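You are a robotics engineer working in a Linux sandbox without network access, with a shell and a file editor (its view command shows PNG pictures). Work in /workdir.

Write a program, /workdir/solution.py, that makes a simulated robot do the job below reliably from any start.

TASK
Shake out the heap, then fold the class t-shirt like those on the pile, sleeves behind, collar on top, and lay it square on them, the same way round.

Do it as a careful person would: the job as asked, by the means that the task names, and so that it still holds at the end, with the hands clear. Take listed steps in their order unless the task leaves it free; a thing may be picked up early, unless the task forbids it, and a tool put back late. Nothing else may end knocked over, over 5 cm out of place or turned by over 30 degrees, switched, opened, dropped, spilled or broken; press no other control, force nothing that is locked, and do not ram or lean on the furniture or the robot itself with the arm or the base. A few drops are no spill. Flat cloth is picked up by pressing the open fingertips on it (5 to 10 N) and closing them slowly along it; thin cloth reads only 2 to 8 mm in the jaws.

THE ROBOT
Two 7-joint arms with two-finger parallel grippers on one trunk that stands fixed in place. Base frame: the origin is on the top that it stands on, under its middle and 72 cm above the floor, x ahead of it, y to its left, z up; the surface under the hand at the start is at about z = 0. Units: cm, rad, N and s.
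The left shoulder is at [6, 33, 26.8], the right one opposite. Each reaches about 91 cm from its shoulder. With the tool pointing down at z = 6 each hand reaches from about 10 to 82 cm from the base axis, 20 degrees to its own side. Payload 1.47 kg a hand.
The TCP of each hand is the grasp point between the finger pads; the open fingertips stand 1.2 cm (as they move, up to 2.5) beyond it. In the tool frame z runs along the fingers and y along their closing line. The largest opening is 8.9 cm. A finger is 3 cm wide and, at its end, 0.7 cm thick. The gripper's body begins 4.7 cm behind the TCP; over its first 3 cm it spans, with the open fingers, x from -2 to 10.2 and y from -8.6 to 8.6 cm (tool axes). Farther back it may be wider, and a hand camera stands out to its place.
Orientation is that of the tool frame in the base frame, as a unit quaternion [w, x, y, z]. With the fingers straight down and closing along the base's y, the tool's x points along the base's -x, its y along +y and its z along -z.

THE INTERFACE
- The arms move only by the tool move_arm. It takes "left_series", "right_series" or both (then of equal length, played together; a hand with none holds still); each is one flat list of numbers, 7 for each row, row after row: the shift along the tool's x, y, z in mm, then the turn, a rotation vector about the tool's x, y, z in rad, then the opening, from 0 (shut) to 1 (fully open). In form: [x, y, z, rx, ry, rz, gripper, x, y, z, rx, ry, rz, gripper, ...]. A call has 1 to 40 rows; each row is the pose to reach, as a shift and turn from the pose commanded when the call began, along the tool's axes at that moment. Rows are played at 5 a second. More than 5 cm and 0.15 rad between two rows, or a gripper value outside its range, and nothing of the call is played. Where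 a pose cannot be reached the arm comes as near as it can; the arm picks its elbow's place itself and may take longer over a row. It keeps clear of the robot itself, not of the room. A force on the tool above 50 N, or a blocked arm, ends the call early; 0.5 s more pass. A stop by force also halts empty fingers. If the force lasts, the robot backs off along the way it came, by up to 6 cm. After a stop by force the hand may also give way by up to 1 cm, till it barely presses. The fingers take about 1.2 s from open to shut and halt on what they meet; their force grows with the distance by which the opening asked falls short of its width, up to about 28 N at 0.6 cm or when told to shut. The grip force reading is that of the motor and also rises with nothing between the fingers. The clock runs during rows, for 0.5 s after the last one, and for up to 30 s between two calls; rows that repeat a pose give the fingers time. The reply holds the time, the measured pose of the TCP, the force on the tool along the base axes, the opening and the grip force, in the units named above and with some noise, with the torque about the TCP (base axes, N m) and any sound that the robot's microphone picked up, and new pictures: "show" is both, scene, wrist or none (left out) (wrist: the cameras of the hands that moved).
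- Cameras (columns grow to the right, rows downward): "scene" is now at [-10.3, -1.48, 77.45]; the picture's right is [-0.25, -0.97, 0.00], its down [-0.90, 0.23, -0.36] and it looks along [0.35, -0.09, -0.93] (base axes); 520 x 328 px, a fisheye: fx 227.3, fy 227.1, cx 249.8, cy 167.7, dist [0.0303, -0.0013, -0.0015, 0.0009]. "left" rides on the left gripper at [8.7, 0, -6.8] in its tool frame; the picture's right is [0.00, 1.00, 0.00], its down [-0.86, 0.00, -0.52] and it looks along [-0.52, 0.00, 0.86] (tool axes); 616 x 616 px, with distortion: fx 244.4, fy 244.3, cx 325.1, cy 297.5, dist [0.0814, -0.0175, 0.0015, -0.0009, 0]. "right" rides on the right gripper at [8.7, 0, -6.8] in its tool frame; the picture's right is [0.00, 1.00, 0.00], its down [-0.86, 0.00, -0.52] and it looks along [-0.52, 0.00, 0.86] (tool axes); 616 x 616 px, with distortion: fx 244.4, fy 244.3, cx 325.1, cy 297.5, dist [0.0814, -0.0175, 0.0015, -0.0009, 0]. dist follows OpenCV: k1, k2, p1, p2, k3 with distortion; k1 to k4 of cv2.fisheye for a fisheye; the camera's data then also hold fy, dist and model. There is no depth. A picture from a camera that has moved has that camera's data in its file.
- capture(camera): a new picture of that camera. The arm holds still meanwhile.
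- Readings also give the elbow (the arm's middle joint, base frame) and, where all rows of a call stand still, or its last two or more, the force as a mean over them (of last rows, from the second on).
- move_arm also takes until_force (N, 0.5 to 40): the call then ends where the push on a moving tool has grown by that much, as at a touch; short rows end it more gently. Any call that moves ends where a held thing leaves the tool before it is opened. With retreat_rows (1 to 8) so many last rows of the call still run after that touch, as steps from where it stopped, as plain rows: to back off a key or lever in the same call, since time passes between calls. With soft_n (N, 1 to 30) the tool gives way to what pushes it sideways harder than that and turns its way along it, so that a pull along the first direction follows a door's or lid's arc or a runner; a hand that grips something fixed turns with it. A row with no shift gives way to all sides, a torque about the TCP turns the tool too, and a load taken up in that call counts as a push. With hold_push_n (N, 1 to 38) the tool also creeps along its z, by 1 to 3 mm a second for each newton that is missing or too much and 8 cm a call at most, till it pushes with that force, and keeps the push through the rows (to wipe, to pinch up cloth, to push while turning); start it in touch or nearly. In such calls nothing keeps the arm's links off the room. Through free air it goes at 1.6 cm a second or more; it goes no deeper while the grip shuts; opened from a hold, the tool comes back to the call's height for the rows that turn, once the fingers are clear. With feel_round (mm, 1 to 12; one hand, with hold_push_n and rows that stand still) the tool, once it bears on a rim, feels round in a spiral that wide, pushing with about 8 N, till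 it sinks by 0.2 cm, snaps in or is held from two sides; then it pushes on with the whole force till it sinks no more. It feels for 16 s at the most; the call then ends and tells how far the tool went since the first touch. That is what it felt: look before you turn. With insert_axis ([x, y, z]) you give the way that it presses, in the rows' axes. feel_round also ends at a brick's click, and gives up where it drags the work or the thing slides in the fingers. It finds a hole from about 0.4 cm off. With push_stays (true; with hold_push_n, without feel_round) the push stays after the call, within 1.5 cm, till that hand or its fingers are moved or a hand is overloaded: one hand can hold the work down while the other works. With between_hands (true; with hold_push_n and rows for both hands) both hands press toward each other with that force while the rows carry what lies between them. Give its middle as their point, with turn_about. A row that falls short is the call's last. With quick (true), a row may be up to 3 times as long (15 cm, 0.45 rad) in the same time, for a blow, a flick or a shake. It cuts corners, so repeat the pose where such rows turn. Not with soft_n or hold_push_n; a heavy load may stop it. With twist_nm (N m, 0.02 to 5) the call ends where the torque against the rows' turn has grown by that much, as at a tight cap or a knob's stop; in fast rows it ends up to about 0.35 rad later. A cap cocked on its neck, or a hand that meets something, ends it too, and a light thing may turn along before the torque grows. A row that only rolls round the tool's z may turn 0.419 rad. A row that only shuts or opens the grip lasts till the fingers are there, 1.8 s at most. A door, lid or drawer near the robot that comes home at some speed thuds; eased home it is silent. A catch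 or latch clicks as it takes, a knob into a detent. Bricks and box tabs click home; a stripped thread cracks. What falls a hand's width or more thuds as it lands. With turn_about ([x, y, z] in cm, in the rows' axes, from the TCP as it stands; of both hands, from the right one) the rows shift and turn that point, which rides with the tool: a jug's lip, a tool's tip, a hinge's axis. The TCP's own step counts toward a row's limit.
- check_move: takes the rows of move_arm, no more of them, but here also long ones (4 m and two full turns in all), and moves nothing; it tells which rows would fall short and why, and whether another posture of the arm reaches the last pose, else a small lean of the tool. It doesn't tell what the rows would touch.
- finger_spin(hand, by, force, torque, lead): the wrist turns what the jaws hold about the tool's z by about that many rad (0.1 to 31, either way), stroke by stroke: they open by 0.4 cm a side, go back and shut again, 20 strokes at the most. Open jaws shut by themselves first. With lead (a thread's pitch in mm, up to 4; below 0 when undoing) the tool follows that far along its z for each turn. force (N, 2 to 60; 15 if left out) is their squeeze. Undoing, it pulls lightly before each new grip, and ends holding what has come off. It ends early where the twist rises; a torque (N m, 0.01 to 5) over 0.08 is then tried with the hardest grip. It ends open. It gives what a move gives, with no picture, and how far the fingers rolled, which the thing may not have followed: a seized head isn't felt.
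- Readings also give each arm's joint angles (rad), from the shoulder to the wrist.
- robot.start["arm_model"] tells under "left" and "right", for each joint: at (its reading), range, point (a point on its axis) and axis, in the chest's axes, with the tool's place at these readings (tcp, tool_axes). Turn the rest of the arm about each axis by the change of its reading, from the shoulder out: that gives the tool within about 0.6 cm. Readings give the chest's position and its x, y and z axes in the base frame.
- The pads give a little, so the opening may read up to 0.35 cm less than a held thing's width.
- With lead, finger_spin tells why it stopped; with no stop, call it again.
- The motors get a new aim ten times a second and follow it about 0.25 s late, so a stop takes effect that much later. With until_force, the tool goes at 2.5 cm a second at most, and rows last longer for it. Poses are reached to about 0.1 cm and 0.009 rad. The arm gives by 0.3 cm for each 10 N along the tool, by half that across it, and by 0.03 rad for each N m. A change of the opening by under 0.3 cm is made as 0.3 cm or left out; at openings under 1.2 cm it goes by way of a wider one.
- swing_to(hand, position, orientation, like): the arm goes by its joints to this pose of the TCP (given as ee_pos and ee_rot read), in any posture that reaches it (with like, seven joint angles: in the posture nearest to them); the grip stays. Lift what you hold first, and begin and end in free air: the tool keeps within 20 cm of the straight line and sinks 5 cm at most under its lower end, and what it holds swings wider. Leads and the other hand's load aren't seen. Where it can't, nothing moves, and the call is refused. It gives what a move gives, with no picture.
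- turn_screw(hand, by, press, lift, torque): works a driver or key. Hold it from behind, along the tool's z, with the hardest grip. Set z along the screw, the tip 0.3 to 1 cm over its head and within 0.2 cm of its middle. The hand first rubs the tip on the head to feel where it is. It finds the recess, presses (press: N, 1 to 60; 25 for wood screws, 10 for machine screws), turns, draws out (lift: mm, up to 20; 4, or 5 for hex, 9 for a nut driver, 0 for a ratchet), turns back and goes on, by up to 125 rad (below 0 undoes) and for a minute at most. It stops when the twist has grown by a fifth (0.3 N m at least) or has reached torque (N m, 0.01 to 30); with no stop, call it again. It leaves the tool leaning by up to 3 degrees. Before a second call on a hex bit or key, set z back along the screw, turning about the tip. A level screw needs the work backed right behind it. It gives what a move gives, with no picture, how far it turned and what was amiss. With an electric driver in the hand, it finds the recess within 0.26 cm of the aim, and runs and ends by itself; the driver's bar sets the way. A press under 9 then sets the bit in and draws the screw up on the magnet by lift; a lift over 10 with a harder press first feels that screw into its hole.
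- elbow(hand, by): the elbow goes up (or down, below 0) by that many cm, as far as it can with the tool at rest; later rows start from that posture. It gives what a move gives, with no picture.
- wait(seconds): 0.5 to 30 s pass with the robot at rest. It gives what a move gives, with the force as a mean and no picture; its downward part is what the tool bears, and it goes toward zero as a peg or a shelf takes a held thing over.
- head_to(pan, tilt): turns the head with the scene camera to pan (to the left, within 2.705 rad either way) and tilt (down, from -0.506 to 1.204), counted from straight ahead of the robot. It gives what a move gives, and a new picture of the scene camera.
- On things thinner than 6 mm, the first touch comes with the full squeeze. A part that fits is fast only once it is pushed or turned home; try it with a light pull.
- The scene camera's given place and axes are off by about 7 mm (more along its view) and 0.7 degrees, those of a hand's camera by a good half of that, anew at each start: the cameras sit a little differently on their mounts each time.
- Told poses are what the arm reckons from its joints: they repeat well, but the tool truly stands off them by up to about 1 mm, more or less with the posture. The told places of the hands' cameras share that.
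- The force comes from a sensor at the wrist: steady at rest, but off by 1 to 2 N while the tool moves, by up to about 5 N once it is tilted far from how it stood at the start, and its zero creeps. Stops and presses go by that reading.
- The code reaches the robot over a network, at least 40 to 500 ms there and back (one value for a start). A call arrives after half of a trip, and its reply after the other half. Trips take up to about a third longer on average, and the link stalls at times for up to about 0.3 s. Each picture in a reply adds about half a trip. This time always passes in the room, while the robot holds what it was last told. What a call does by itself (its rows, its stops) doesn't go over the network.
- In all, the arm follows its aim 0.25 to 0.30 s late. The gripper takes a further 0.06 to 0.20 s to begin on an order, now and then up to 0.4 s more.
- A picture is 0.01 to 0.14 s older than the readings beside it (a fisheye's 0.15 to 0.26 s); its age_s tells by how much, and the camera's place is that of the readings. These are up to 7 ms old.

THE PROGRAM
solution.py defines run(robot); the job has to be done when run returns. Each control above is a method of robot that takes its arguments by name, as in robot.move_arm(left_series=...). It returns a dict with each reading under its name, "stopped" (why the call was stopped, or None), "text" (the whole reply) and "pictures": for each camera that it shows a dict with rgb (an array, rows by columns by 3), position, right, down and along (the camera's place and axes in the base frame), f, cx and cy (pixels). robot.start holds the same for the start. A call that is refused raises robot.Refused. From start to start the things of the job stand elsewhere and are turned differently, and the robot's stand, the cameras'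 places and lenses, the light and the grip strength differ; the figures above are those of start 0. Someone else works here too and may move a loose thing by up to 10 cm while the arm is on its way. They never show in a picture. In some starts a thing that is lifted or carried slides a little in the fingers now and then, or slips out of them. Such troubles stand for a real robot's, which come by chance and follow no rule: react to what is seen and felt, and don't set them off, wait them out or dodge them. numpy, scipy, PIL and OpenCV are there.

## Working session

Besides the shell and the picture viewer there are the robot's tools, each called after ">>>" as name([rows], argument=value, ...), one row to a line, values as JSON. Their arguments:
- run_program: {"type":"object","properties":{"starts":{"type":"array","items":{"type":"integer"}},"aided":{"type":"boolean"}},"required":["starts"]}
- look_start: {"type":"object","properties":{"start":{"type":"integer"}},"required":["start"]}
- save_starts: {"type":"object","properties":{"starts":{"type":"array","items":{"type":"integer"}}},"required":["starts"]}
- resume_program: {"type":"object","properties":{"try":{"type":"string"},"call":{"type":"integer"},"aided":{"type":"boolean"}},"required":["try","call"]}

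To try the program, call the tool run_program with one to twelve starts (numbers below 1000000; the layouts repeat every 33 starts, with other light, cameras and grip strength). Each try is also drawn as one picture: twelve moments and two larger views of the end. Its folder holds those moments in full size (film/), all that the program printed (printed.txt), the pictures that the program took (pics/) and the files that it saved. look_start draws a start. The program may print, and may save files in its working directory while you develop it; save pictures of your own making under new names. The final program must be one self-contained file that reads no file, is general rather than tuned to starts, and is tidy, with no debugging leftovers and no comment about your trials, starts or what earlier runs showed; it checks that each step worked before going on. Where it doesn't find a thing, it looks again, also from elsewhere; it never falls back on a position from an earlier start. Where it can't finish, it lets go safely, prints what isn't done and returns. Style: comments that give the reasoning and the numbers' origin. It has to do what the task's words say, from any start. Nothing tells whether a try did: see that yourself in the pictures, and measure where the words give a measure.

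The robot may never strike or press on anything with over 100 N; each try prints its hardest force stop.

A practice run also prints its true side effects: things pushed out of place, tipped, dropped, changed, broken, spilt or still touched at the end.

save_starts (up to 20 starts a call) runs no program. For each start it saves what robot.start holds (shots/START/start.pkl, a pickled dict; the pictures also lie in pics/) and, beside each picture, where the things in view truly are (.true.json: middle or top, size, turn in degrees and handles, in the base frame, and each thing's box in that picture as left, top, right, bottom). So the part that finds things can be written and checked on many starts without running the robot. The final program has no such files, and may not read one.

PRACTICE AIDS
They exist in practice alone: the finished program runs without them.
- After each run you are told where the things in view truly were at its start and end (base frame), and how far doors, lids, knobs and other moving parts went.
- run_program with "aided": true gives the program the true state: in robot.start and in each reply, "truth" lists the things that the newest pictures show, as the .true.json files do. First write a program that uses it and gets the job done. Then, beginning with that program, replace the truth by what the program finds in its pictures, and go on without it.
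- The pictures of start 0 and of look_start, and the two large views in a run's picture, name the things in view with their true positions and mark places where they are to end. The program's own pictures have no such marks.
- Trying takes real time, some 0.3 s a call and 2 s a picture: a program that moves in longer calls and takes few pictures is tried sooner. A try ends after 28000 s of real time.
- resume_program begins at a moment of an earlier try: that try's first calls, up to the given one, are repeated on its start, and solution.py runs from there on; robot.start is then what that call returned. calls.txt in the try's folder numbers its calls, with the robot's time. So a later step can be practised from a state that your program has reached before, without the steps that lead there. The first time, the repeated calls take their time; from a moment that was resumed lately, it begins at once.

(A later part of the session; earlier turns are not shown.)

```bash
cd /workdir; cat src/d_hands.py
```

```text
# ---------------------------------------------------------------- the hands at work

PINCH_SPAN = 3.0
CLOSE = 1.8  # about the error of the balls that stand for an arm
# How readily a pose gives way (see ease): at a pinch both fingertips have to meet the cloth together.
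AT_PINCH, WITH_CLOTH, IN_THE_AIR = (0, 0, 0.12, 0.15, 0.04), (0, 0, 0.3, 0.35, 0.3), (4, 4, 0.6, 0.3, 0.3)


class Setback(Exception):
    """A step has not worked; the job goes on from what is then seen."""


def from_pinch(count):
    """The give of a way that begins with a pinch."""
    return np.array([AT_PINCH] + [WITH_CLOTH] * (count - 1))


def at_row(ways, rows):
    return {h: way[rows] for h, way in ways.items()}


def joined(*parts):
    return {h: np.vstack([part[h] for part in parts]) for h in parts[0]}


def crossed(ways):
    """Whether, seen from above, one arm passes over the other anywhere on these ways."""
    if len(ways) < 2:
        return False
    ends = {h: way[:, :2] for h, way in ways.items()}
    sides = [[np.sum(left_of(ends[h] - SHOULDER[h][:2]) * (p - ends[h]), -1) for p in (ends[OTHER[h]], SHOULDER[OTHER[h]][:2])]
             for h in HANDS]
    return bool(np.any(np.all(np.prod(sides, 1) < 0, 0)))


class Hands(Arms):
    def __init__(self, robot):
        super().__init__(robot)
        self.room, self.holding, self.elbow_set = None, set(), dict.fromkeys(HANDS, np.inf)
        self.ahead = {}  # the ways that the hands are to go with what they pinch
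        self.setbacks, self.dice = 0, np.random.default_rng(0)

    def arrived(self, ways, within):
        return all(np.linalg.norm((self.where(h) - way[-1])[TIP]) < within for h, way in ways.items())

    def move(self, ways, within=2.0, **options):
        """Like go, and makes sure that the hands arrived and still hold what they held."""
        ways = {h: np.vstack([self.where(h), way]) for h, way in ways.items()}
        nearest = 1
        for close in (CLOSE, 3 * CLOSE):
            self.set_elbows(at_row(ways, slice(nearest, None)), close)
            self.go(at_row(ways, slice(nearest, None)), **options)
            self.check_grips()
            stop = self.now["stopped"]
            if "until_force" in options or (not stop and self.arrived(ways, within)):
                return
            nearest = max(1, np.argmin(sum(np.linalg.norm((way - self.where(h))[:, TIP], axis=1) for h, way in ways.items())))
            # Where a joint was at its end, or cloth has dropped off an open finger, it can go on from there.
            if stop and "left the tool" not in stop:
                break
        self.go(at_row(ways, slice(nearest - 1, None, -1)))  # back to where there was room
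        raise Setback(stop or "a hand falls short of where it is sent")

    def check_grips(self):
        lost = {h for h in self.holding if self.width(h) < 0.08}  # one layer reads 0.2 cm
        self.holding -= lost
        if lost:
            raise Setback(f"the cloth is not in the {' and '.join(sorted(lost))} hand")

    def margins(self, ways):
        return self.room.for_arms({**{h: self.where(h) for h in self.holding}, **ways})

    def choose(self, options, costs=0.0, give=WITH_CLOTH, enough=2.0, tries=4, margins=None):
        """Of options, each {hand: way}, the one with most room for least cost, eased where it needs it.

        Returns its number, its ways and its room.
        """
        def rate(ways):
            rooms = np.minimum(margins(ways).min(-1), enough)
            return rooms.min() + rooms.mean(), rooms.min()

        margins = margins or self.margins
        rolled = [sum(abs(way[0, TURN] - self.where(h)[TURN]) for h, way in option.items()) for option in options]
        costs = np.add(costs, 0.1 * np.array(rolled)) + [2.5 * crossed(option) for option in options]
        # A step that has failed should not be tried in just the same way for ever.
        costs += self.dice.uniform(0, np.clip(0.4 * (self.setbacks - 1), 0, 1.5), len(options))
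        scores, rooms = np.transpose([rate(option) for option in options])
        k = np.argmax(scores - costs)
        best = (scores[k] - costs[k], k, options[k], rooms[k])
        # Easing wins back most of the room that an option lacks, so its cost counts for more.
        for k in np.argsort(costs - 0.3 * scores)[:tries]:
            if 2 * enough - costs[k] > best[0] + 0.5:
                ways, price = ease(options[k], margins, give, enough)
                score, room = rate(ways)
                if score - price - costs[k] > best[0]:
                    best = (score - price - costs[k], k, ways, room)
        return best[1:]

    def parked(self, hand):
        """Folded up beside its own shoulder, on the side where the hand is now."""
        angle = SIDES[hand] * (0.2 if abs(bearing(hand, flange(self.where(hand)))) < np.pi / 2 else -2.8)
        return pose(at_height(SHOULDER[hand][:2] + 24 * along(angle), 43), angle, opening=PINCH_SPAN)

    @staticmethod
    def route(hand, start, goal, height, level=0.0, tucked=None, passing=None):
        """Corners of a way up to height, across at level and down: poses with (bearing, radius) for (x, y).

        tucked is the radius, and passing the roll, at which the hand goes between its pedestal and the mast.
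        """
        keys = np.array([start] * 4 + [goal] * 4)
        off = flange(keys)[:, :2] - SHOULDER[hand][:2]
        keys[:, 0], keys[:, 1], keys[:, TURN] = bearing(hand, flange(keys)), np.linalg.norm(off, axis=1), roll(hand, keys)
        keys[1:7, Z] = np.maximum(keys[1:7, Z], height)
        keys[3:5, Z] = np.maximum(keys[3:5, Z], level)
        if tucked:
            # The mast leans back, so an arm that is to reach round it comes from farther behind.
            inward = -SIDES[hand] * keys[2:6, 0]
            keys[2:6, 0] = -SIDES[hand] * np.where((inward > 1.8) & (keys[2:6, 1] > 28), np.maximum(inward, 2.5), inward)
            keys[2:6, 1], keys[2:6, Z], keys[2:6, LEAN] = tucked, np.maximum(keys[2:6, Z], 29), 0
            keys[3:5, TURN] = keys[3:5, TURN] if passing is None else passing
        # The farther out, the lower the hand must be held.
        highest = np.sqrt(np.maximum(60 ** 2 - (keys[:, 1] - WRIST_OFFSET) ** 2, 150)) + 27 * (1 + fingers(keys)[:, 2])
        keys[1:7, Z] = np.minimum(keys[:, Z], highest)[1:7]
        return keys

    @staticmethod
    def rows_through(routes):
        """The routes as ways with about 5 cm or 0.3 rad from row to row."""
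        keys = np.array(list(routes.values()))
        legs = np.diff(keys, axis=1)
        radius = np.maximum(keys[:, 1:, 1], keys[:, :-1, 1])
        needs = [np.sqrt((legs[..., 0] * radius) ** 2 + legs[..., 1] ** 2 + legs[..., Z] ** 2) / 5, np.abs(legs[..., 0]) / 0.25,
                 np.abs(legs[..., 0] + legs[..., TURN]) / 0.3, np.linalg.norm(legs[..., LEAN], axis=-1) / 0.15]
        counts = np.ceil(np.max(needs, (0, 1)) - 0.02)
        times = np.concatenate([[0]] + [leg + np.arange(1, count + 1) / count for leg, count in enumerate(counts)] + [[7]])
        ways = {}
        for hand, route in routes.items():
            rows = resampled(route, times)
            angle, radius = rows[:, 0].copy(), rows[:, 1:2].copy()
            rows[:, :2] = 0
            rows[:, :2] = SHOULDER[hand][:2] + radius * along(angle) - flange(rows)[:, :2]
            ways[hand] = changed(rows, turn=rows[:, TURN] + angle)
        return ways

    def find_way(self, starts, goals, height):
        """The way with most room for the hands in goals, and how much less it has than it could."""
        still = {h: q for h, q in starts.items() if h not in goals}
        ends = self.room.for_arms({**still, **{h: np.array([starts[h], goals[h]]) for h in goals}}).min()
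        enough, found = min(ends, 2.0), []  # no way has more room than its ends
        tucks = [(hands, radius, passing) for hands in {*((h,) for h in goals), tuple(goals)}
                 for radius, passing in ((21.0, None), (18.0, None), (19.0, -np.pi / 2), (19.0, np.pi / 2))]
        for level, (hands, *tuck) in [(z, ((), None)) for z in (0, 21, 32, 42)] + [(z, t) for z in (29, 41) for t in sorted(tucks, key=str)]:
            ways = self.rows_through({h: self.route(h, starts[h], goals[h], height, level, *tuck * (h in hands)) for h in goals})
            margins = self.room.for_arms({**still, **ways}).min(-1)
            if margins.min() > enough - 0.5:
                return ways, 0.0
            found.append((np.sum(np.maximum(enough - margins, 0) ** 2), margins.min(), ways))
        best = max((entry[1:] for entry in found), key=lambda entry: entry[0])
        for _, _, seed in sorted(found, key=lambda entry: entry[0])[:3]:
            lows = np.array([way[:, Z] for way in seed.values()])
            count = lows.shape[1]
            # The ends stay where they are, a hand near the table goes straight up or down, and none sinks.
            from_ends = np.minimum(np.arange(count), count - 2 - np.arange(count))
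            free = np.clip(from_ends / 3, 0, 1) * np.clip(lows.min(0) / 10, 0, 1)

            def margins(ways):
                sunk = [way[..., Z] - np.minimum(low, height) + 2 for way, low in zip(ways.values(), lows)]
                return np.concatenate([self.room.for_arms({**still, **ways}), np.stack(sunk, -1)], -1)

            ways = ease(seed, margins, np.outer(free, IN_THE_AIR), 2.0)[0]
            best = max(best, (margins(ways).min(), ways), key=lambda entry: entry[0])
            if best[0] > enough - 1:
                break
        return best[1], enough - best[0]

    def travel(self, goals, height=9.0):
        """Takes hands to poses by a way that has room; an empty hand with nothing to do is parked."""
        goals = dict(goals)
        for idle in set(HANDS) - set(goals) - self.holding:
            if np.linalg.norm((self.parked(idle) - self.where(idle))[TIP]) > 1:
                goals[idle] = self.parked(idle)
        if all(np.linalg.norm((q - self.where(h))[[0, 1, TURN]] * [1, 1, 10]) < 2 for h, q in goals.items()):
            height = 0.0
        orders = [[goals]] if goals else [[]]
        if len(goals) == 2:
            # In turn; or one of them makes way for the other first.
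            orders += [[{h: goals[h]}, {OTHER[h]: goals[OTHER[h]]}] for h in HANDS]
            orders += [[{h: self.parked(h)}, {OTHER[h]: goals[OTHER[h]]}, {h: goals[h]}] for h in HANDS if h not in self.holding]
        best = (np.inf, [])
        for order in orders:
            places, lack, legs = {h: self.where(h) for h in HANDS}, 0.0, []
            for part in order:
                ways, short = self.find_way(places, part, height)
                places.update(part)
                lack = max(lack, short, -self.room.for_arms(places).min() * (part is not order[-1]))
                legs.append(ways)
                if lack > best[0]:
                    break
            best = min(best, (lack, legs), key=lambda entry: entry[0])
            if best[0] < 1.2:
                break
        if best[0] > 3.5:
            raise Setback("there is no room for the hands to pass")
        for ways in best[1]:
            self.follow(ways)

    def follow(self, ways):
        """Plays ways from their second row on, in parts of 0.9 rad round the arms' bases, so that they stay upright."""
        rounds = np.max([np.cumsum(np.abs(np.diff(bearing(h, flange(way))))) for h, way in ways.items()], 0)
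        high = np.flatnonzero(np.min([way[:, Z] for way in ways.values()], 0) > 8)
        stops = {*(np.flatnonzero(np.diff(rounds // 0.9)) + 1), len(rounds)}
        if len(high) and high[-1] > 0 and rounds[-1] % 0.9 > 0.4:
            stops.add(high[-1])
        first = 0
        for stop in sorted(stops):
            self.move({h: way[first + 1:stop + 1] for h, way in ways.items()}, step=8, quick=True)
            first = stop

    def set_elbow(self, hand, swivel):
        """Rows turn the third joint along with the first, till the elbow lies on its side; this puts it in place."""
        def aside():
            return -SIDES[hand] * (self.now[hand + "_elbow"] - SHOULDER[hand])[:2] @ left_of(along(bearing(hand, flange(q))))

        def joints():
            return np.array(self.now[hand + "_joint angles"])

        def swing(like):
            self.call("swing_to", hand=hand, position=self.now[hand + "_ee_pos"], orientation=self.now[hand + "_ee_rot"],
                      like=like.tolist())

        q, side = self.where(hand), np.sign(swivel)
        if np.abs(np.r_[joints(), swivel] - self.elbow_set[hand]).max() < 0.2:
            return
        try:
            if abs(aside()) > 7 if side == 0 else side * aside() < -4:
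                self.call("elbow", hand=hand, by=30)
            if side:
                # The elbow goes down on the side where it is, so a small swing first takes it over the top.
                if side * aside() < 2 and q[Z] > 7:
                    swing(min(posture(hand, q, 0.2 * side)[0], key=lambda like: np.abs(like - joints()).max()))
                drop = self.now[hand + "_elbow"][2] - posture(hand, q, swivel)[1]
                if side * aside() > 1 and drop > 2:
                    self.call("elbow", hand=hand, by=-drop)
            # A swing also takes joints back from their ends, but the tool strays by some cm on the way.
            elif q[Z] > 7 and np.linalg.norm((q - self.where(OTHER[hand]))[TIP]) > 24:
                upright = min(posture(hand, q)[0], key=lambda like: abs(like[2]))
                upright[0] = -SIDES[hand] * bearing(hand, flange(q))
                if np.abs(joints() - upright)[[0, 2, 4]].max() > 0.9:
                    swing(upright)
        except self.robot.Refused:
            pass  # the elbow is as near to its place as it gets there
        self.elbow_set[hand] = np.r_[joints(), swivel]

    def set_elbows(self, ways, close=CLOSE):
        """Upright, but laid back where these ways take the arm close round the mast."""
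        for hand, way in ways.items():
            way = np.vstack([self.where(hand), way, self.ahead.get(hand, way)])
            round_mast = (past_mast(hand, way, arm_balls(hand, way)) < close) & (flange(way)[:, 0] < -8)
            self.set_elbow(hand, SWIVEL * round_mast.any())

    def touch_down(self, poses):
        """Sets the fingertips on the cloth: on the table its height is known, on the pile it is felt for."""
        unsure = max(q[Z] for q in poses.values()) > 2
        self.travel({h: q + pose((4 if unsure else 0.3) * UP) for h, q in poses.items()}, height=14 if unsure else 9)
        for hand in poses if unsure else ():
            self.move({hand: poses[hand] - pose(2.5 * UP)}, step=0.4, until_force=3)
        self.set_elbows(poses)

    def pinch(self, ways, span=PINCH_SPAN, inward=None, lifted=None):
        """At the ways' first poses, presses the open fingertips on the cloth with 7 N, closes them slowly and lifts it.

        A hand that comes up empty tries again, wider, and a little toward the place inward if there is one.
        """
        poses = at_row(ways, 0)
        for _ in range(3):
            self.ahead.update(ways)
            self.touch_down({h: changed(q, opening=span) for h, q in poses.items()})
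            openings = np.r_[span, span, np.arange(span - 0.7, 0.8, -0.7), 0]
            self.play({h: changed(self.where(h), opening=openings) for h in poses}, hold_push_n=7)
            self.holding |= set(poses)
            self.go({h: lifted[h] if lifted else self.where(h) + pose(3 * UP) for h in poses})
            empty = [h for h in poses if self.width(h) < 0.08]
            if not empty:
                return
            self.let_go(*empty, rise=1.0, span=span)
            poses = {h: poses[h] + (0 if inward is None else pose(at_height(1.5 * unit(inward - poses[h][:2]), 0))) for h in empty}
            span += 0.7
        raise Setback("the fingers do not get hold of the cloth")

    def stretch(self, ways):
        """Draws the hands apart to the ways' first poses; returns the ways, narrowed if the cloth got taut before.

        A pull of 4 N tells that, and is well below what tears it out of a pinch.
        """
        self.move(at_row(ways, 0), until_force=4)
        if self.now["stopped"]:
            wanted, got = ((poses["left"] - poses["right"])[..., TIP] for poses in (ways, {h: self.where(h) for h in HANDS}))
            inward = pose(unit(wanted) * (np.linalg.norm(wanted[0]) + 1.5 - np.linalg.norm(got)) / 2)
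            ways = {h: ways[h] - s * inward for h, s in SIDES.items()}
            self.move(at_row(ways, 0))
        return ways

    def let_go(self, *hands, rise=8.0, span=PINCH_SPAN):
        """Opens the fingers and draws them back along their length, or straight up where that has more room."""
        self.holding -= set(hands)
        self.ahead = {h: way for h, way in self.ahead.items() if h in self.holding}
        if hands:
            now = {h: changed(self.where(h), opening=span) for h in hands}
            options = [{h: np.array([q, q + pose(rise * (UP * upward - fingers(q) * (1 - upward)))]) for h, q in now.items()}
                       for upward in (0, 1)]
            self.move(self.choose(options, [0, 0.2], tries=0)[1])

    def shake(self, direction):
        """Three jerks of 7 cm to each side, each with a drop of 4 cm."""
        jerks = [at_height(7 * s * direction, -dip) for s, dip in ((1, 0), (-1, 4), (1, 0), (-1, 4), (1, 0), (0, 0), (0, 0))]
        self.play({h: self.where(h) + pose(jerks) for h in self.holding}, quick=True)
        self.check_grips()
```

```bash
cd /workdir; cat src/e_eyes.py src/f_open.py
```

```text
# ---------------------------------------------------------------- looking about

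def patch(back, front, half):
    """Points over a rectangle in a frame."""
    return np.array([(a, b) for a in np.linspace(back, front, 7) for b in np.linspace(-half, half, 7)])


class Eyes(Hands):
    def in_the_way(self, *hands):
        """The mast below the head, the arms' pedestals and these arms, with 1.5 cm for the model's error."""
        arms = [arm_balls(h, self.where(h)) + [0, 0, 0, 1.5] if h in hands else arm_balls(h, self.where(h))[ON_PEDESTAL]
                for h in HANDS]
        return np.concatenate(arms + [MAST_BALLS[MAST_BALLS[:, 2] < 58]])

    def look_round(self, turn=0.0):
        """Three pictures with the head bent down as far as it goes cover the whole table."""
        pans = (2.2, 0.0, -2.2) if self.now["head pan, tilt"][0] > 0 else (-2.2, 0.0, 2.2)
        pictures = {pan: self.call("head_to", pan=pan + turn, tilt=1.2)["pictures"]["scene"] for pan in pans}
        return [(pictures[pan], self.in_the_way(*HANDS)) for pan in (0.0, -2.2, 2.2)]

    def cloth_on_table(self, sights):
        """The points of every piece of cloth that the head's pictures show on the table, but for a known pile."""
        view = View(sights, (0, 0), height=3.0, half=84.0, cell=0.5, pile=self.room.pile)
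        return [view.grid.xy[piece] for piece in view.pieces(self.room.table.inside(view.grid.xy) > -4)]

    def viewpoint(self, points, hands, level=0.0):
        """The hand, and its pose, whose camera shows most of points; and the share that it shows."""
        points, middle, best = at_height(points, level), points.mean(0), (-np.inf, None, None, 0.0)
        shifts = np.r_[[[0, 0]], 7 * along(QUARTERS), 14 * along(QUARTERS + np.pi / 4), 21 * along(QUARTERS)]
        poses = np.array([pose(at_height(middle + shift - 3 * along(turn), z + level), turn, opening=PINCH_SPAN)
                          for shift in shifts for z in (23, 33) for turn in EIGHTHS])
        forward = along(poses[:, TURN])
        eyes = poses[:, TIP] + at_height(8.7 * forward, 6.8 + FINGER)
        rays = points - eyes[:, None]
        ahead = np.sum(rays[..., :2] * forward[:, None], -1) / -rays[..., 2]
        aside = np.sum(rays[..., :2] * left_of(forward)[:, None], -1) / -rays[..., 2]
        in_field = (ahead < 0.34) & (ahead > -0.66) & (np.abs(aside) < 0.9)  # tangents of the field above the fingers
        slant = np.hypot(ahead, aside).mean(1)
        blocks = self.in_the_way(*self.holding)
        for hand in hands:
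            now, own = self.where(hand), facing(hand, poses[:, None])[:, 0]
            cost = (0.15 * slant + 0.002 * own[:, Z] + 0.01 * np.abs(own - now)[:, TURN]
                    + 0.0005 * np.linalg.norm((own - now)[:, TIP], axis=1))
            usable = np.flatnonzero(self.margins({hand: own}).min(-1) > 1.5)
            for k in usable[np.argsort(cost[usable] - in_field[usable].mean(1))][:25]:
                share = np.mean(in_field[k] & ~behind(eyes[k], points, blocks))
                if share - cost[k] > best[0]:
                    best = (share - cost[k], hand, own[k], share)
        return best[1:]

    def photograph(self, hand, q):
        self.travel({hand: q})
        return self.picture(hand)

    def look(self, expected, level=0.5, whole=True, needed=True):
        """The shirt from above, near the expected points, as a View with its mask and points."""
        sights, wanted, middle, pile = [], expected, expected.mean(0), self.room.pile
        for _ in range(3):
            hand, q, share = self.viewpoint(wanted, [h for h in HANDS if h not in self.holding])
            if share < 0.3 and (sights or not hand):
                break
            sights.append((self.photograph(hand, q), self.in_the_way(OTHER[hand])))
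            view = View(sights, middle, level, half=40.0, pile=pile)
            pieces = view.pieces(self.room.table.inside(view.grid.xy) > -8)
            if not pieces and not needed:
                return None
            if not pieces:
                raise Setback("the shirt is not where it was expected")
            nearness = np.exp(-np.sum((view.grid.xy - middle) ** 2, -1) / 400)
            view.of(max(pieces, key=lambda piece: nearness[piece].sum()))
            # Where the cloth runs out of the picture, another one is taken.
            beyond = (ndimage.distance_transform_edt(~view.mask) < 3) & ~view.seen & (pile.outside(view.grid.xy) > 2.5)
            if not whole or view.area(beyond) < 2:
                break
            wanted = view.grid.xy[(ndimage.distance_transform_edt(~beyond) < 16) & ~view.seen][::40]
        if not sights:
            raise Setback("no hand can be brought over the shirt")
        return view

    def overhead(self, middle):
        """A hand, and its pose for a picture of a pile that stands there."""
        hand, q, _ = self.viewpoint(middle + 14 * along(np.arange(12) * np.pi / 6), HANDS, level=3.0)
        if not hand:
            raise Setback("no hand can be brought over the pile")
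        return hand, q

    def height_by_sight(self, first, hand, middle):
        """A second picture, a hand's width from the first: the top lies at the height where they agree."""
        q, spots = self.where(hand), Grid(middle, 7.0, 0.2).xy
        steps = [{hand: q + pose([at_height(9 * along(angle), 0)])} for angle in q[TURN] + QUARTERS[1::2]]
        second = self.photograph(hand, self.choose(steps, tries=0)[1][hand][0])

        def agreement(z):
            a, b = (log_colours(pic, at_height(spots, z))[0].reshape(-1, 3) for pic in (first, second))
            return np.corrcoef((a - a.mean(0)).ravel(), (b - b.mean(0)).ravel())[0, 1]

        return max(np.arange(1, 16, 0.2), key=agreement)

    def height_by_touch(self, pile):
        """Sight is up to 2 cm out, which is too much for laying cloth on the pile."""
        spot = pile.frame.place([[0, 0, pile.height + 0.5]])
        _, ways, room = self.choose([{h: facing(h, pose(spot, turn))} for h in HANDS for turn in EIGHTHS], give=AT_PINCH)
        if room < -1:
            return pile.height + 1
        self.touch_down(at_row(ways, 0))
        return self.where(*ways)[Z] if self.now["stopped"] else pile.height

    @staticmethod
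    def top_view(pic, middle, height):
        """The piece of cloth nearest to a place, seen as lying at a height; None if the picture shows none."""
        view = View([(pic, ())], middle, height)
        pieces = view.pieces()
        if not pieces:
            return None
        return view.of(min(pieces, key=lambda piece: np.linalg.norm(view.grid.xy[piece].mean(0) - middle)))

    def measure_pile(self, middle, height=None):
        """The pile near a place; None if what lies there is no square thing with a print."""
        for _ in range(3):
            hand, q = self.overhead(middle)
            pic = self.photograph(hand, q)
            level = height or self.height_by_sight(pic, hand, middle)
            view = self.top_view(pic, middle, level)
            if not view:
                return None
            centre, angle, length, width = box(view.points)
            if np.linalg.norm(centre - middle) < 5 and view.seen[ndimage.binary_dilation(view.mask, iterations=2)].all():
                if view.area(hull(view.mask)) < 0.88 * length * width or not view.shows_print():
                    return None
                # The print is on the chest, so it lies toward the fold and away from the collar.
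                if (view.picture.mean(0) - centre) @ along(angle) > 0:
                    angle += np.pi
                pile = Pile(Frame(centre, wrap(angle)), length, width, level)
                if not height:
                    # Everything in the picture scales with its distance from the camera.
                    self.room.pile, eye = pile, pic["position"]
                    height = self.height_by_touch(pile)
                    scale = (eye[2] - height) / (eye[2] - level)
                    pile = Pile(Frame(eye[:2] + scale * (centre - eye[:2]), wrap(angle)), scale * length, scale * width, height)
                return pile
            middle = view.points.mean(0)
        return None

    def survey(self):
        """Draws the arms in, then finds the table and the pile; returns the head's pictures."""
        self.go({h: way[1:] for h, way in self.rows_through(
            {h: self.route(h, self.where(h), self.parked(h), 43) for h in HANDS}).items()}, step=8, quick=True)
        self.set_elbows({h: self.where(h) for h in HANDS})
        for turn in (0.0, 0.4, -0.4):
            sights = self.look_round(turn)
            self.room = Room(Table(sights))
            # The pile is the squarest piece of cloth.
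            for points in sorted(self.cloth_on_table(sights), key=lambda points: -len(points) / np.prod(box(points)[2:])):
                self.room.pile = self.measure_pile(points.mean(0))
                if self.room.pile:
                    return sights
            self.travel({})
        raise Setback("no pile of folded shirts is to be seen")


# ---------------------------------------------------------------- opening the shirt out

# Tracks as (ahead, height) in a frame: what hangs is laid down behind hands that sink as fast as they advance.
DRAW = np.array([(-2.0, 47.0), (30.0, 12.0)])  # 50 cm: from a sleeve's tip to the far corner of the hem
DROP = np.array([(-2.0, 39.0), (32.0, 2.0)])  # a shirt taken just anywhere hangs 25 to 45 cm
# From the sleeves' tips it hangs 31 cm. Its hem is first dragged by 3 cm, so that it does not roll under.
SPREAD = np.array([(-10.0, 40.0), (-3.0, 31.0), (8.0, 23.0), (29.0, 1.8)])
SPAN, HEM = 41.0, 27.0  # between pinches at the sleeves' tips, and at the hem's corners
INSET = 1.6  # a pinch lies this far inside the cloth's edge
# How far the outline of shoulders and collar stands above the line between the sleeves' tips, at even steps along it.
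SHOULDER_LINE = np.array([3.6, 5.3, 6.6, 8, 9, 9.1, 8.5, 9.1, 9, 8, 6.6, 5.3, 3.6])
ON_CLOTH = 0.1  # the height of one layer
IN_OR_OUT = [(a, b) for a in (0, np.pi) for b in (0, np.pi)]
ANY_WAY = [(a, b) for a in QUARTERS for b in QUARTERS]


def beside(track, aside=0.0, turn=0.0):
    """A track as a local way."""
    return pose([(ahead, aside, z) for ahead, z in track], turn)


def abreast(track, half, side, turns):
    """Local ways of both hands, the left one on the given side; turns count from facing each other."""
    return {h: beside(track, s * side * half, turn - s * side * np.pi / 2) for (h, s), turn in zip(SIDES.items(), turns)}


def swing(start, goal):
    """Ways of two hands with cloth between them: they rise first, and their distance changes evenly."""
    shares, risen = np.array([0, 0.25, 0.5, 0.75, 1]), [0.5, 0.8, 1, 1, 1]
    spans = [(poses["left"] - poses["right"])[:2] for poses in (start, goal)]
    angles = heading(spans[0]) + shares * wrap(heading(spans[1]) - heading(spans[0]))
    halves = np.interp(shares, [0, 1], np.linalg.norm(spans, axis=1))[:, None] / 2 * along(angles)
    ways = {h: resampled([start[h], goal[h]], shares) for h in HANDS}
    middles = (ways["left"] + ways["right"])[:, :2] / 2
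    return {h: changed(ways[h], tip=at_height(middles + s * halves, np.interp(risen, [0, 1], [start[h][Z], goal[h][Z]])))
            for h, s in SIDES.items()}


def chord(points, angle, apart):
    """The line between the cloth's corners to either side of a heading, as a frame across it; and its length."""
    left, right = (corner(points, along(angle + turn))[0] for turn in (apart, -apart))
    return Frame((left + right) / 2, heading(left - right) - np.pi / 2), np.linalg.norm(left - right)


def usable(plans):
    """Of {side: (margin, plan)}, the plans with the best first; leaning hands win back up to 3.5 cm of margin."""
    sides = sorted(plans, key=lambda side: -plans[side][0])
    return {side: plans[side][1] for side in sides if side == sides[0] or plans[side][0] > -3.5}


class Opener(Eyes):
    def __init__(self, robot):
        super().__init__(robot)
        self.zone, self.drawing, self.spreading = None, {}, {}
        self.fresh_starts = 0

    def find_zone(self):
        """The middle of the widest free part of the table that both hands can work on."""
        grid = Grid((0, 0), 70, 2.0)
        free = self.room.for_laying(grid.xy) > 0
        for hand in HANDS:
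            q = pose(at_height(grid.xy, 7), bearing(hand, grid.xy))
            free &= self.room.for_arms({hand: q}).min(-1) > -5
        return grid.xy[np.unravel_index(np.argmax(ndimage.distance_transform_edt(free)), free.shape)]

    def hanging_at(self, ahead):
        """A cost for frames: the lack of room for a shirt that hangs across them there."""
        line = [(ahead, aside) for aside in np.linspace(-16, 16, 7)]
        return lambda frames: np.maximum(1 - self.room.for_hanging(frames.place(line)).min(-1), 0)

    def place_for(self, cloth, stages, cost, pinched=()):
        """The frame in the zone where cloth, given by local points, and the stages of the hands have most room.

        Cloth may hang a little over the table's edge, but not at the points that are to be pinched.
        """
        def fit(frames):
            firm = self.room.table.inside(frames.place(np.reshape(pinched, (-1, 2)))).min(-1, initial=99.0)
            return np.minimum(self.room.for_laying(frames.place(cloth)).min(-1) + 1, firm - 3)

        return self.room.best_frame(fit, cloth.mean(0), stages, self.zone, 20, cost)

    def plan_opening(self, hem_sides):
        """Places for spreading, by the side that the left hand is on; it has to get at the hem on one of hem_sides."""
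        plans = {}
        for side in (1, -1):
            at_hem = side if side in hem_sides else -side
            stages = [[abreast(finer(SPREAD, 2), SPAN / 2, side, turns) for turns in IN_OR_OUT],
                      [abreast([(INSET, ON_CLOTH)], HEM / 2, at_hem, turns) for turns in IN_OR_OUT]]
            frame, margin = self.place_for(np.r_[patch(-3, 15, 15), patch(15, 31, 22)], stages, self.hanging_at(-8),
                                           [(a, s * b) for a, b in ((1, HEM / 2), (28, SPAN / 2)) for s in (1, -1)])
            plans[side] = (margin - (at_hem != side), frame)
        self.spreading = usable(plans)
        side, frame = next(iter(self.spreading.items()))
        for hand, s in SIDES.items():
            # Best drawn toward the side where the hand will be when the shirt is spread.
            toward = frame.angle + s * side * np.pi / 2
            stages = [[{hand: beside(finer(DRAW, 2), turn=turn)} for turn in QUARTERS],
                      [{hand: beside(DRAW[1:], turn=turn), OTHER[hand]: beside([(-6, ON_CLOTH), (1, ON_CLOTH)], turn=other)}
                       for turn in QUARTERS[::2] for other in QUARTERS[1::2]]]
            self.drawing[hand] = self.place_for(patch(-9, 32, 8), stages, lambda frames: np.abs(wrap(frames.angle - toward)))[0]

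    def grips(self, hand, tip, outward, inset=INSET):
        """One-pose ways that pinch a corner, each with a cost: the jaws take it best closing along the way out."""
        place = self.room.table.onto(tip - inset * outward)
        moved, place = np.linalg.norm(tip - place) - inset, at_height([place], ON_CLOTH)
        return [(facing(hand, pose(place, heading(outward) + turn)), 1.2 * np.cos(turn) ** 2 + 0.5 * moved) for turn in EIGHTHS]

    def take_corner(self, corners, inward, inset=INSET, span=PINCH_SPAN):
        """Pinches one of the corners, the first if there is room, with a free hand; returns that hand."""
        options, costs = zip(*[({hand: way}, cost + 1.5 * rank) for hand in HANDS if hand not in self.holding
                               for rank, place in enumerate(corners) for way, cost in self.grips(hand, *place, inset)])
        _, ways, room = self.choose(options, costs, AT_PINCH)
        if room < -1:
            raise Setback("no hand has room at the shirt's corner")
        self.pinch(ways, span, inward)
        return next(iter(ways))

    def draw_out(self, hand, track):
        """Shakes the hanging shirt and lays it out lengthwise, so that what hung lowest lies farthest back."""
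        frame, track = self.drawing[hand], np.vstack([(track[0, 0], DRAW[0, 1] + 2), finer(track, 4)])
        options = [frame.ways({hand: beside(track, turn=turn)}) for turn in EIGHTHS]
        # With its camera away from the far end, the hand leaves most room for the other one.
        way = self.choose(options, 0.5 * (1 - np.cos(EIGHTHS)))[1][hand]
        self.travel({hand: way[0]}, height=DRAW[0, 1] + 6)
        self.shake(along(frame.angle))
        self.move({hand: way[1:]})

    def take_diagonal(self, view):
        """What hangs lowest is a true corner; hung by that, the lowest is the corner diagonally across."""
        angle = box(view.points)[1]
        ends = [corner(view.points, along(angle + turn)) for turn in QUARTERS[[0, 2, 1, 3]]]
        first, self.fresh_starts = self.fresh_starts % 4, self.fresh_starts + 1  # another end each time
        hand = self.take_corner(ends[first:] + ends[:first], view.points.mean(0), inset=2.5, span=4.0)
        self.draw_out(hand, DROP)
        for _ in range(3):
            frame, held = self.drawing[hand], self.where(hand)
            if held[Z] > DROP[1, 1] + 2:
                self.move({hand: changed(held, tip=frame.place([DROP[1, 0], 0, DROP[1, 1]]))})
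            self.let_go(hand)
            view = self.look(frame.place(patch(0, 34, 10)))
            hand = self.take_corner([farthest(view.points, frame.place([60, 0]))], view.points.mean(0))
            self.draw_out(hand, DRAW)
            frame = self.drawing[hand]
            view = self.look(frame.place(patch(-12, 14, 9)), whole=False, needed=False)
            if view and frame.local(view.points)[:, 0].min() < 3:
                points = view.points[frame.local(view.points)[:, 0] < 15]
                self.take_corner([farthest(points, frame.place([40, 0]))], points.mean(0))
                return
        raise Setback("the shirt does not hang out to its full length")

    def spreading_ways(self, now, side):
        """From the hands' poses now to the shirt stretched and laid down; and the room on those ways."""
        frame, line = self.spreading[side], (now["left"] - now["right"])[:2]
        options = []
        for turns in ANY_WAY:
            wide = frame.ways(abreast(finer(SPREAD, 2), SPAN / 2, side, turns))
            slack = {h: changed(wide[h][0], tip=frame.place(way[0, TIP]))
                     for h, way in abreast(SPREAD[:1], min(np.linalg.norm(line), SPAN - 7) / 2, side, turns).items()}
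            options.append(joined(swing(now, slack), wide))
        # A hand that turns otherwise than the line between the hands twists its corner.
        swung = wrap(frame.angle + side * np.pi / 2 - heading(line))
        return self.choose(options, [0.3 * sum(abs(ways[h][-1, TURN] - now[h][TURN] - swung) for h in HANDS) for ways in options])[1:]

    def spread(self, sides):
        """Stretches the shirt between the hands, shakes it and lays it down, on the first of sides that has room.

        Returns the view of it, the frame that it was laid in, and where the hands let go.
        """
        for side in sides:
            ways, room = self.spreading_ways({h: self.where(h) for h in HANDS}, side)
            if room > -2:
                frame = self.spreading[side]
                self.lay_down(ways, frame)
                return self.look(frame.place(patch(-4, 31, 21))), frame, [way[-1, :2] for way in ways.values()]
        raise Setback("there is no room to lift the shirt with both hands")

    def lay_down(self, ways, frame):
        """Plays ways that begin with a swing and go on along a track, stretching and shaking the shirt between."""
        self.move(at_row(ways, slice(5)))
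        ways = self.stretch(at_row(ways, slice(5, None)))
        self.shake(along(frame.angle))
        self.move(at_row(ways, slice(1, None)))
        self.let_go(*HANDS)

    def take_sleeves(self, view, tips):
        """Pinches the sleeves' tips; returns the side on which to spread the shirt print up, None without room."""
        middle, plans = view.points.mean(0), []
        for pair in (tips, tips[::-1]):
            options, costs = zip(*[({"left": left, "right": right}, left_cost + right_cost)
                                   for left, left_cost in self.grips("left", *pair[0])
                                   for right, right_cost in self.grips("right", *pair[1])])
            _, ways, room = self.choose(options, costs, AT_PINCH)
            grips = at_row(ways, 0)
            # The shirt comes to lie as it lies now if the left hand stays on the same side of it.
            taken = np.sign(left_of((pair[0][0] + pair[1][0]) / 2 - middle) @ (pair[0][0] - pair[1][0]))
            for side in self.spreading if room > -1 else ():
                onward, way_room = self.spreading_ways(grips, side)
                if way_room > -1.8:
                    print_up = (side == taken) == view.shows_print(4)
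                    plans.append((min(room, way_room, 1) - 1.5 * crossed(ways) + 5 * print_up, side, joined(ways, onward)))
        if not plans:
            return None
        _, side, ways = max(plans, key=lambda plan: plan[0])
        self.pinch(ways, inward=middle)
        return side

    def sleeve_tips(self, points, to_collar):
        """They lie farthest out at 70 degrees from the way to the collar; a hand, 5 cm thick, has to get at them."""
        points = points[self.room.table.from_walls(points) > 3.5]
        return [corner(points, along(to_collar + turn)) for turn in (1.22, -1.22)] if len(points) else None

    def find_sleeves(self, view):
        """The sleeves' tips, if the outline between two corners is that of the shoulders."""
        points, found = view.points[::3], []
        for angle in np.arange(36) * np.pi / 18:
            line, span = chord(points, angle, 1.2)
            heights = edges(line.local(points)[:, ::-1], np.linspace(-0.4, 0.4, len(SHOULDER_LINE)) * span)[1]
            misfit = np.mean(np.abs(heights - SHOULDER_LINE) + 0.35 * np.abs(heights - heights[::-1])) + 0.15 * abs(span - SPAN - 3.5)
            if misfit < 2.5:
                found.append((misfit, line))
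        if not found:
            return None
        line = min(found, key=lambda entry: entry[0])[1]
        return self.sleeve_tips(view.points[line.local(view.points)[:, 0] > -6], line.angle)

    @staticmethod
    def guess_sleeves(view, frame, held):
        """Where the sleeves' tips would be if the shirt was spread by a sleeve and the far corner of its hem.

        It trails its other sleeve, which lies nearer to the hem's corner: so they are that tip and the far end.
        """
        tip = corner(view.points, -along(frame.angle))
        far_end = max(held, key=lambda place: np.linalg.norm(place - tip[0]))
        near = view.points[np.linalg.norm(view.points - far_end, axis=1) < 6]
        return [farthest(near, view.points.mean(0)), tip] if len(near) else None

    @staticmethod
    def find_hem(view):
        """A straight edge of the hem's length with square corners, as a frame toward the collar and that length."""
        points, found = view.points, []
        for angle in np.arange(24) * np.pi / 12 if view.area(view.mask) > 1.2 * HEM ** 2 else ():
            edge, length = chord(points, angle, 0.75 * np.pi)
            local = edge.local(points)
            if not HEM - 3 < length < HEM + 4.7 or local[:, 0].max() < 16:
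                continue
            outline = edges(local[:, ::-1], np.linspace(-0.42, 0.42, 13) * length)[0]
            sides = np.abs(edges(local, (3, 6, 9)) * [[-1], [1]] - length / 2)
            # A hem may bulge, but has no notch like a side under its sleeve; one of its corners may lie folded.
            if -3.3 < outline.min() and outline.max() < 0.9 and sides.max(1).min() < 2.5 and sides.max() < 5.5:
                found.append((np.abs(outline).mean() + sides.mean() + 0.2 * abs(length - HEM - 3.5), edge, length))
        return min(found, key=lambda hem: hem[0])[1:] if found else None
```

```bash
cd /workdir; cat src/g_lay.py src/h_fold.py
```

```text
# ---------------------------------------------------------------- laying it flat

# Tracks for the hem. The first pose is for shaking; then the collar is brought to the table, which it meets
# at the frame's origin, and the shirt is laid down over 39 cm. Far out the hands cannot be held so high:
# there the shirt hangs down beside the table and is drawn up over its edge.
FROM_ABOVE = np.array([(6, 44.3), (-2, 43.3), (1, 39.3), (10, 30.3), (19, 21.3), (39, 0.5)])
OVER_EDGE = np.array([(18, 44.3), (6, 41.3), (-4, 30.3), (-4, 26.3), (8, 19.3), (39, 0.5)])
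HALF_SHIRT = np.array([(2, 4), (4, 14), (6, 17.5), (8, 21), (15, 19), (15, 15), (21, 15), (27, 15), (33, 15), (39, 15), (39, 5)])
SLEEVE = 14.0  # from the line of a side's fold to the sleeve's end
SHIRT = np.r_[HALF_SHIRT, HALF_SHIRT * [1, -1], patch(5, 37, 9)]  # its points as it is laid


def squared(points, frame, first=0.15, last=0.85):
    """The frame set on the cloth's rear edge and along its middle line; and the cloth's length and width.

    The middle line is taken between these shares of its length.
    """
    local = frame.local(points)
    stations = local[:, 0].min() + np.ptp(local[:, 0]) * np.linspace(first, last, 9)
    right, left = edges(local, stations)
    slope, offset = np.polyfit(stations, (left + right) / 2, 1)
    frame, width = Frame(frame.place([0, offset]), frame.angle + np.arctan(slope)), np.median(left - right)
    back, front = edges(frame.local(points)[:, ::-1], np.linspace(-0.4, 0.4, 9) * width)
    return Frame(frame.place([np.nanmedian(back), 0]), frame.angle), np.nanmax(front) - np.nanmedian(back), width


def tuck(start, inward, high, beyond=0.0):
    """A local way that folds cloth under along the ridge in the pinch.

    The hand rises at 45 degrees over the part that stays, till the rest hangs free. It comes back the same way,
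    so the rest is laid down first. At the end the fingers lean, so that the ridge falls outward when let go.
    """
    heights = high * np.array([0, 0.25, 0.5, 0.75, 1, 0.8, 0.6, 0.4, 0.25, 0.12, 0])
    return_share = np.clip(np.arange(-4, 7) / 6, 0, 1)
    xy = start + np.outer(heights - beyond * return_share, inward)
    z = np.maximum(heights + 0.3 * return_share, np.r_[ON_CLOTH, [0.9] * 10])
    return pose(at_height(xy, z), heading(inward) + np.pi / 2, np.outer(0.3 * np.minimum(1.5 * return_share, 1), inward))


def either_way(first, second, apart=False):
    """The options of giving two local ways to the hands; if they work close together, with the cameras outward."""
    turns = [[np.pi * (along(way[0, TURN]) @ (other - way)[0, :2] > 0)] if apart else [0, np.pi]
             for way, other in ((first, second), (second, first))]
    return [dict(zip(hands, (first + pose(turn=a), second + pose(turn=b))))
            for hands in (HANDS, HANDS[::-1]) for a in turns[0] for b in turns[1]]


class Layer(Opener):
    def __init__(self, robot):
        super().__init__(robot)
        self.laying = {}

    def plan_laying(self):
        """Places for the shirt to lie flat and be folded, by the side that the left hand is on as it is laid."""
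        half = self.room.pile.width / 2 - 1
        # The folds as they will lie in the frame of a lay, by the lowest and the highest pose of the hands.
        folds = [either_way(*(tuck((a, s * half), (0, -s), SLEEVE)[[0, 4]] for a in (3.5, 38))) for s in (1, -1)]
        folds.append(either_way(*(tuck((22, s * (half - 1.5)), (-1, 0), 19)[[0, 4]] for s in (1, -1)), apart=True))
        pinched = [(a, s * b) for a, b in ((4.5, half), (39, HEM / 2)) for s in (1, -1)]

        def plan(side, track):
            def cost(frames):
                over_table = self.room.table.inside(frames.place([(-3, b) for b in np.linspace(-11, 11, 5)])).max(-1) + 0.5
                return self.hanging_at(-3)(frames) + (track is OVER_EDGE) * np.maximum(over_table, 0)

            stages = [[abreast(track, HEM / 2, side, turns) for turns in IN_OR_OUT]]
            frame, margin = self.place_for(SHIRT, stages + folds, cost, pinched)
            return margin - cost(frame), (frame, track)

        self.laying = usable({side: max(plan(side, FROM_ABOVE), plan(side, OVER_EDGE), key=lambda found: found[0])
                              for side in (1, -1)})

    def lay_by_hem(self, edge, length):
        """Lifts the shirt by the corners of its hem, shakes it and lays it down; returns the frame, None without room.

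        The same face stays up: turned over, the hem would lie doubled where the fingers held it.
        """
        half, options, frames = length / 2 - 1.9, [], []
        corners = edge.local(self.room.table.onto(edge.place([(INSET, half), (INSET, -half)])))
        for side, (frame, track) in self.laying.items():
            for turns in IN_OR_OUT:
                start = abreast([(corners[:, 0].max(), ON_CLOTH)], half, -side, turns)
                start = edge.ways({h: changed(way, tip=[way[0, 0], np.clip(way[0, 1], *corners[::-1, 1]), ON_CLOTH])
                                   for h, way in start.items()})
                slack = frame.ways(abreast(track[:1], min(np.ptp(corners[:, 1]), HEM) / 2 - 0.5, side, turns))
                lay = joined(slack, frame.ways(abreast(finer(track, 2), HEM / 2, side, turns)))
                for h in HANDS:
                    lay[h] = changed(lay[h], turn=start[h][0, TURN] + wrap(lay[h][0, TURN] - start[h][0, TURN]))
                ways = joined(start, swing(at_row(start, 0), at_row(lay, 0)), at_row(lay, slice(1, None)))
                options.append({h: facing(h, way) for h, way in ways.items()})
                frames.append(frame)
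        k, ways, room = self.choose(options, give=from_pinch(len(options[0]["left"])))
        if room < -2.5:
            return None
        self.pinch(ways, inward=edge.place([15, 0]))
        self.lay_down(at_row(ways, slice(1, None)), frames[k])
        return frames[k]

    def lies_flat(self, view, laid):
        """The shirt's frame on its hem and its width, if it lies as it was laid, smooth and with the print up."""
        hem = self.find_hem(view)
        if not hem or abs(wrap(hem[0].angle - laid.angle - np.pi)) > 0.4 or not view.shows_print():
            return None
        frame, length, width = squared(view.points, hem[0], 0.08, 0.5)
        right, left = edges(frame.local(view.points), np.linspace(0.05, 0.85, 17) * length)
        outer = np.array([left, -right]) - width / 2
        # A T-shirt is about 1.35 times as long as its body is wide. A doubled sleeve does no harm:
        # it falls open when it hangs.
        whole = 1.22 < length / width < 1.48 and np.abs(outer[:, :10]).max() < 2.5 and outer[:, 10:].min() > -4
        if whole and abs(width - HEM - 3.5) < 2.5 and abs(frame.local(view.picture)[:, 1].mean()) < 2.5:
            return frame, width
        return None

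    def lay_flat(self, view):
        """From any heap to the shirt lying flat with its print up; returns the view, and what lies_flat gives.

        Spread by its sleeves, the shirt has a straight hem; laid by that, it lies flat.
        """
        guess, covered, by_sleeves = None, 0.0, 0
        for _ in range(8):
            hem, tips = self.find_hem(view), self.find_sleeves(view)
            # With a corner of the hem folded in, or with the print down, it is better taken by the sleeves first.
            if hem and (by_sleeves or not tips or (hem[1] > HEM + 1.5 and view.shows_print(4))):
                laid = self.lay_by_hem(*hem)
                if laid:
                    view, by_sleeves = self.look(laid.place(SHIRT)), 0
                    flat = self.lies_flat(view, laid)
                    if flat:
                        return view, *flat
                tips = self.find_sleeves(view) or self.sleeve_tips(view.points, laid.angle + np.pi if laid else hem[0].angle)
            side = by_sleeves < 3 and (tips or guess) and self.take_sleeves(view, tips or guess)
            by_sleeves += 1
            if not side:
                self.take_diagonal(view)
                covered, by_sleeves = 0.0, 0
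            view, frame, held = self.spread([side] if side else self.spreading)
            # As long as each spreading opens it further, there is no need to begin anew.
            guess = self.guess_sleeves(view, frame, held) if view.area(view.mask) > 1.08 * covered else None
            covered = view.area(view.mask)
        raise Setback("the shirt does not come to lie flat")


# ---------------------------------------------------------------- folding

# Soft cloth that is turned over by its edge stays doubled where the fingers held it. So each fold is pinched
# along its own line instead, and what lies beyond is tucked under.
SIDE_SPAN = 3.5
DEEP_SPAN = 6.0  # so wide a pinch raises a ridge that takes in the layers below
SIDE_INSET = 1.9  # such a pinch lies this far inside the side, so that all of the 3 cm wide fingers is on cloth
ROUNDING = 1.5  # the pile's top is seen this much shorter and narrower than its rounded sides stand


def straight(stations, places):
    """How far places lie at most from a straight line over stations."""
    return np.abs(places - np.polyval(np.polyfit(stations, places, 1), stations)).max() if np.isfinite(places).all() else np.inf


def collar_middle(points, picture):
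    """The second coordinate midway between the collar's tips, which stand 5 cm to either side of the print."""
    guide = picture[:, 1].mean()
    shoulders = [points[np.abs(points[:, 1] - guide - b) < 3.3] for b in (5.3, -5.3)]
    tips = [part[part[:, 0] > part[:, 0].max() - 0.5, 1].mean() if len(part) else guide for part in shoulders]
    return np.clip(np.mean(tips), guide - 1, guide + 1)


class Folder(Layer):
    def tuck_under(self, frame, options, span):
        """Pinches with both hands and plays the option, of local tucks, that has most room."""
        _, ways, room = self.choose([frame.ways(option) for option in options], give=from_pinch(11), enough=1.5, tries=8)
        if room < -2:
            raise Setback("the hands have no room to fold the shirt")
        self.pinch(ways, span, lifted=at_row(ways, 1))
        self.move(at_row(ways, slice(2, 5)), step=3)
        self.move(at_row(ways, slice(5, None)), step=2)
        self.let_go(*HANDS, span=span)

    def fold_side(self, view, frame, side, at_hem, at_collar):
        """Tucks one side under with its sleeve; returns the view of the shirt.

        The pinches lie at_hem from the other side's edge, and at_collar from the middle of the collar.
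        """
        for _ in range(2):
            local = frame.local(view.points) * [1, side]
            back, top = np.percentile(local[:, 0], [1, 100])
            collar = collar_middle(local, frame.local(view.picture) * [1, side])
            lines = np.array([np.mean(edges(local, back + np.array([3, 5, 7]))[0]) + at_hem, collar + at_collar])
            # The fingers, 3 cm wide, stand just inside the hem, and inside the shoulder's slope.
            ends = edges(local[:, ::-1], lines + [0, SIDE_SPAN / 2])
            starts = np.array([(ends[0, 0] + 2, side * lines[0]), (ends[1, 1] - 1.7, side * lines[1])])
            if not np.isfinite(starts).all():
                break
            starts = frame.local(self.room.table.onto(frame.place(starts)))
            self.tuck_under(frame, either_way(*(tuck(start, (0, -side), SLEEVE) for start in starts)), SIDE_SPAN)
            view = self.look(frame.place(patch(back, top, 16)), level=0.8)
            if not view.shows_print():
                break
            stations = np.linspace(back + 3, top - 6, 12)
            other, folded = edges(frame.local(view.points) * [1, side], stations)
            if straight(stations, folded) < 1.2 and abs(np.mean((folded - other)[:4]) - at_hem) < 2:
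                return view
        raise Setback("a side of the shirt does not stay folded under")

    def fold_in_half(self, view, frame):
        """Tucks the lower half under the chest; returns where the packet should lie, heading toward its fold."""
        frame, length, _ = squared(view.points, frame)
        fold = length - self.room.pile.length - ROUNDING - 0.9  # the bend takes some of the length
        right, left = np.mean(edges(frame.local(view.points), fold + np.array([-1, 0, 1])), 1)
        # A doubled hem falls open by up to 2.5 cm; at the end the packet is drawn straight by 1 cm.
        ways = [tuck((fold, b), (1, 0), max(fold, 18.5), 1.0) for b in (left - SIDE_INSET, right + SIDE_INSET)]
        self.tuck_under(frame, either_way(*ways, apart=True), DEEP_SPAN)
        return Frame(frame.place([(length + fold) / 2 - 3, 0]), frame.angle + np.pi)

    def fold(self, view, frame, width):
        # While the halves hang, the tucked sides fall open by 1 cm each at the hem and by 1.5 cm at the shoulders,
        # so the strip is made that much too narrow. The second tuck draws the first fold out by 0.8 cm.
        half = self.room.pile.width / 2
        view = self.fold_side(view, frame, 1, width / 2 + half - 1.0, half - 1.6)
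        view = self.fold_side(view, frame, -1, 2 * half - 1.4, half - 0.8)
        return self.fold_in_half(view, frame)
```

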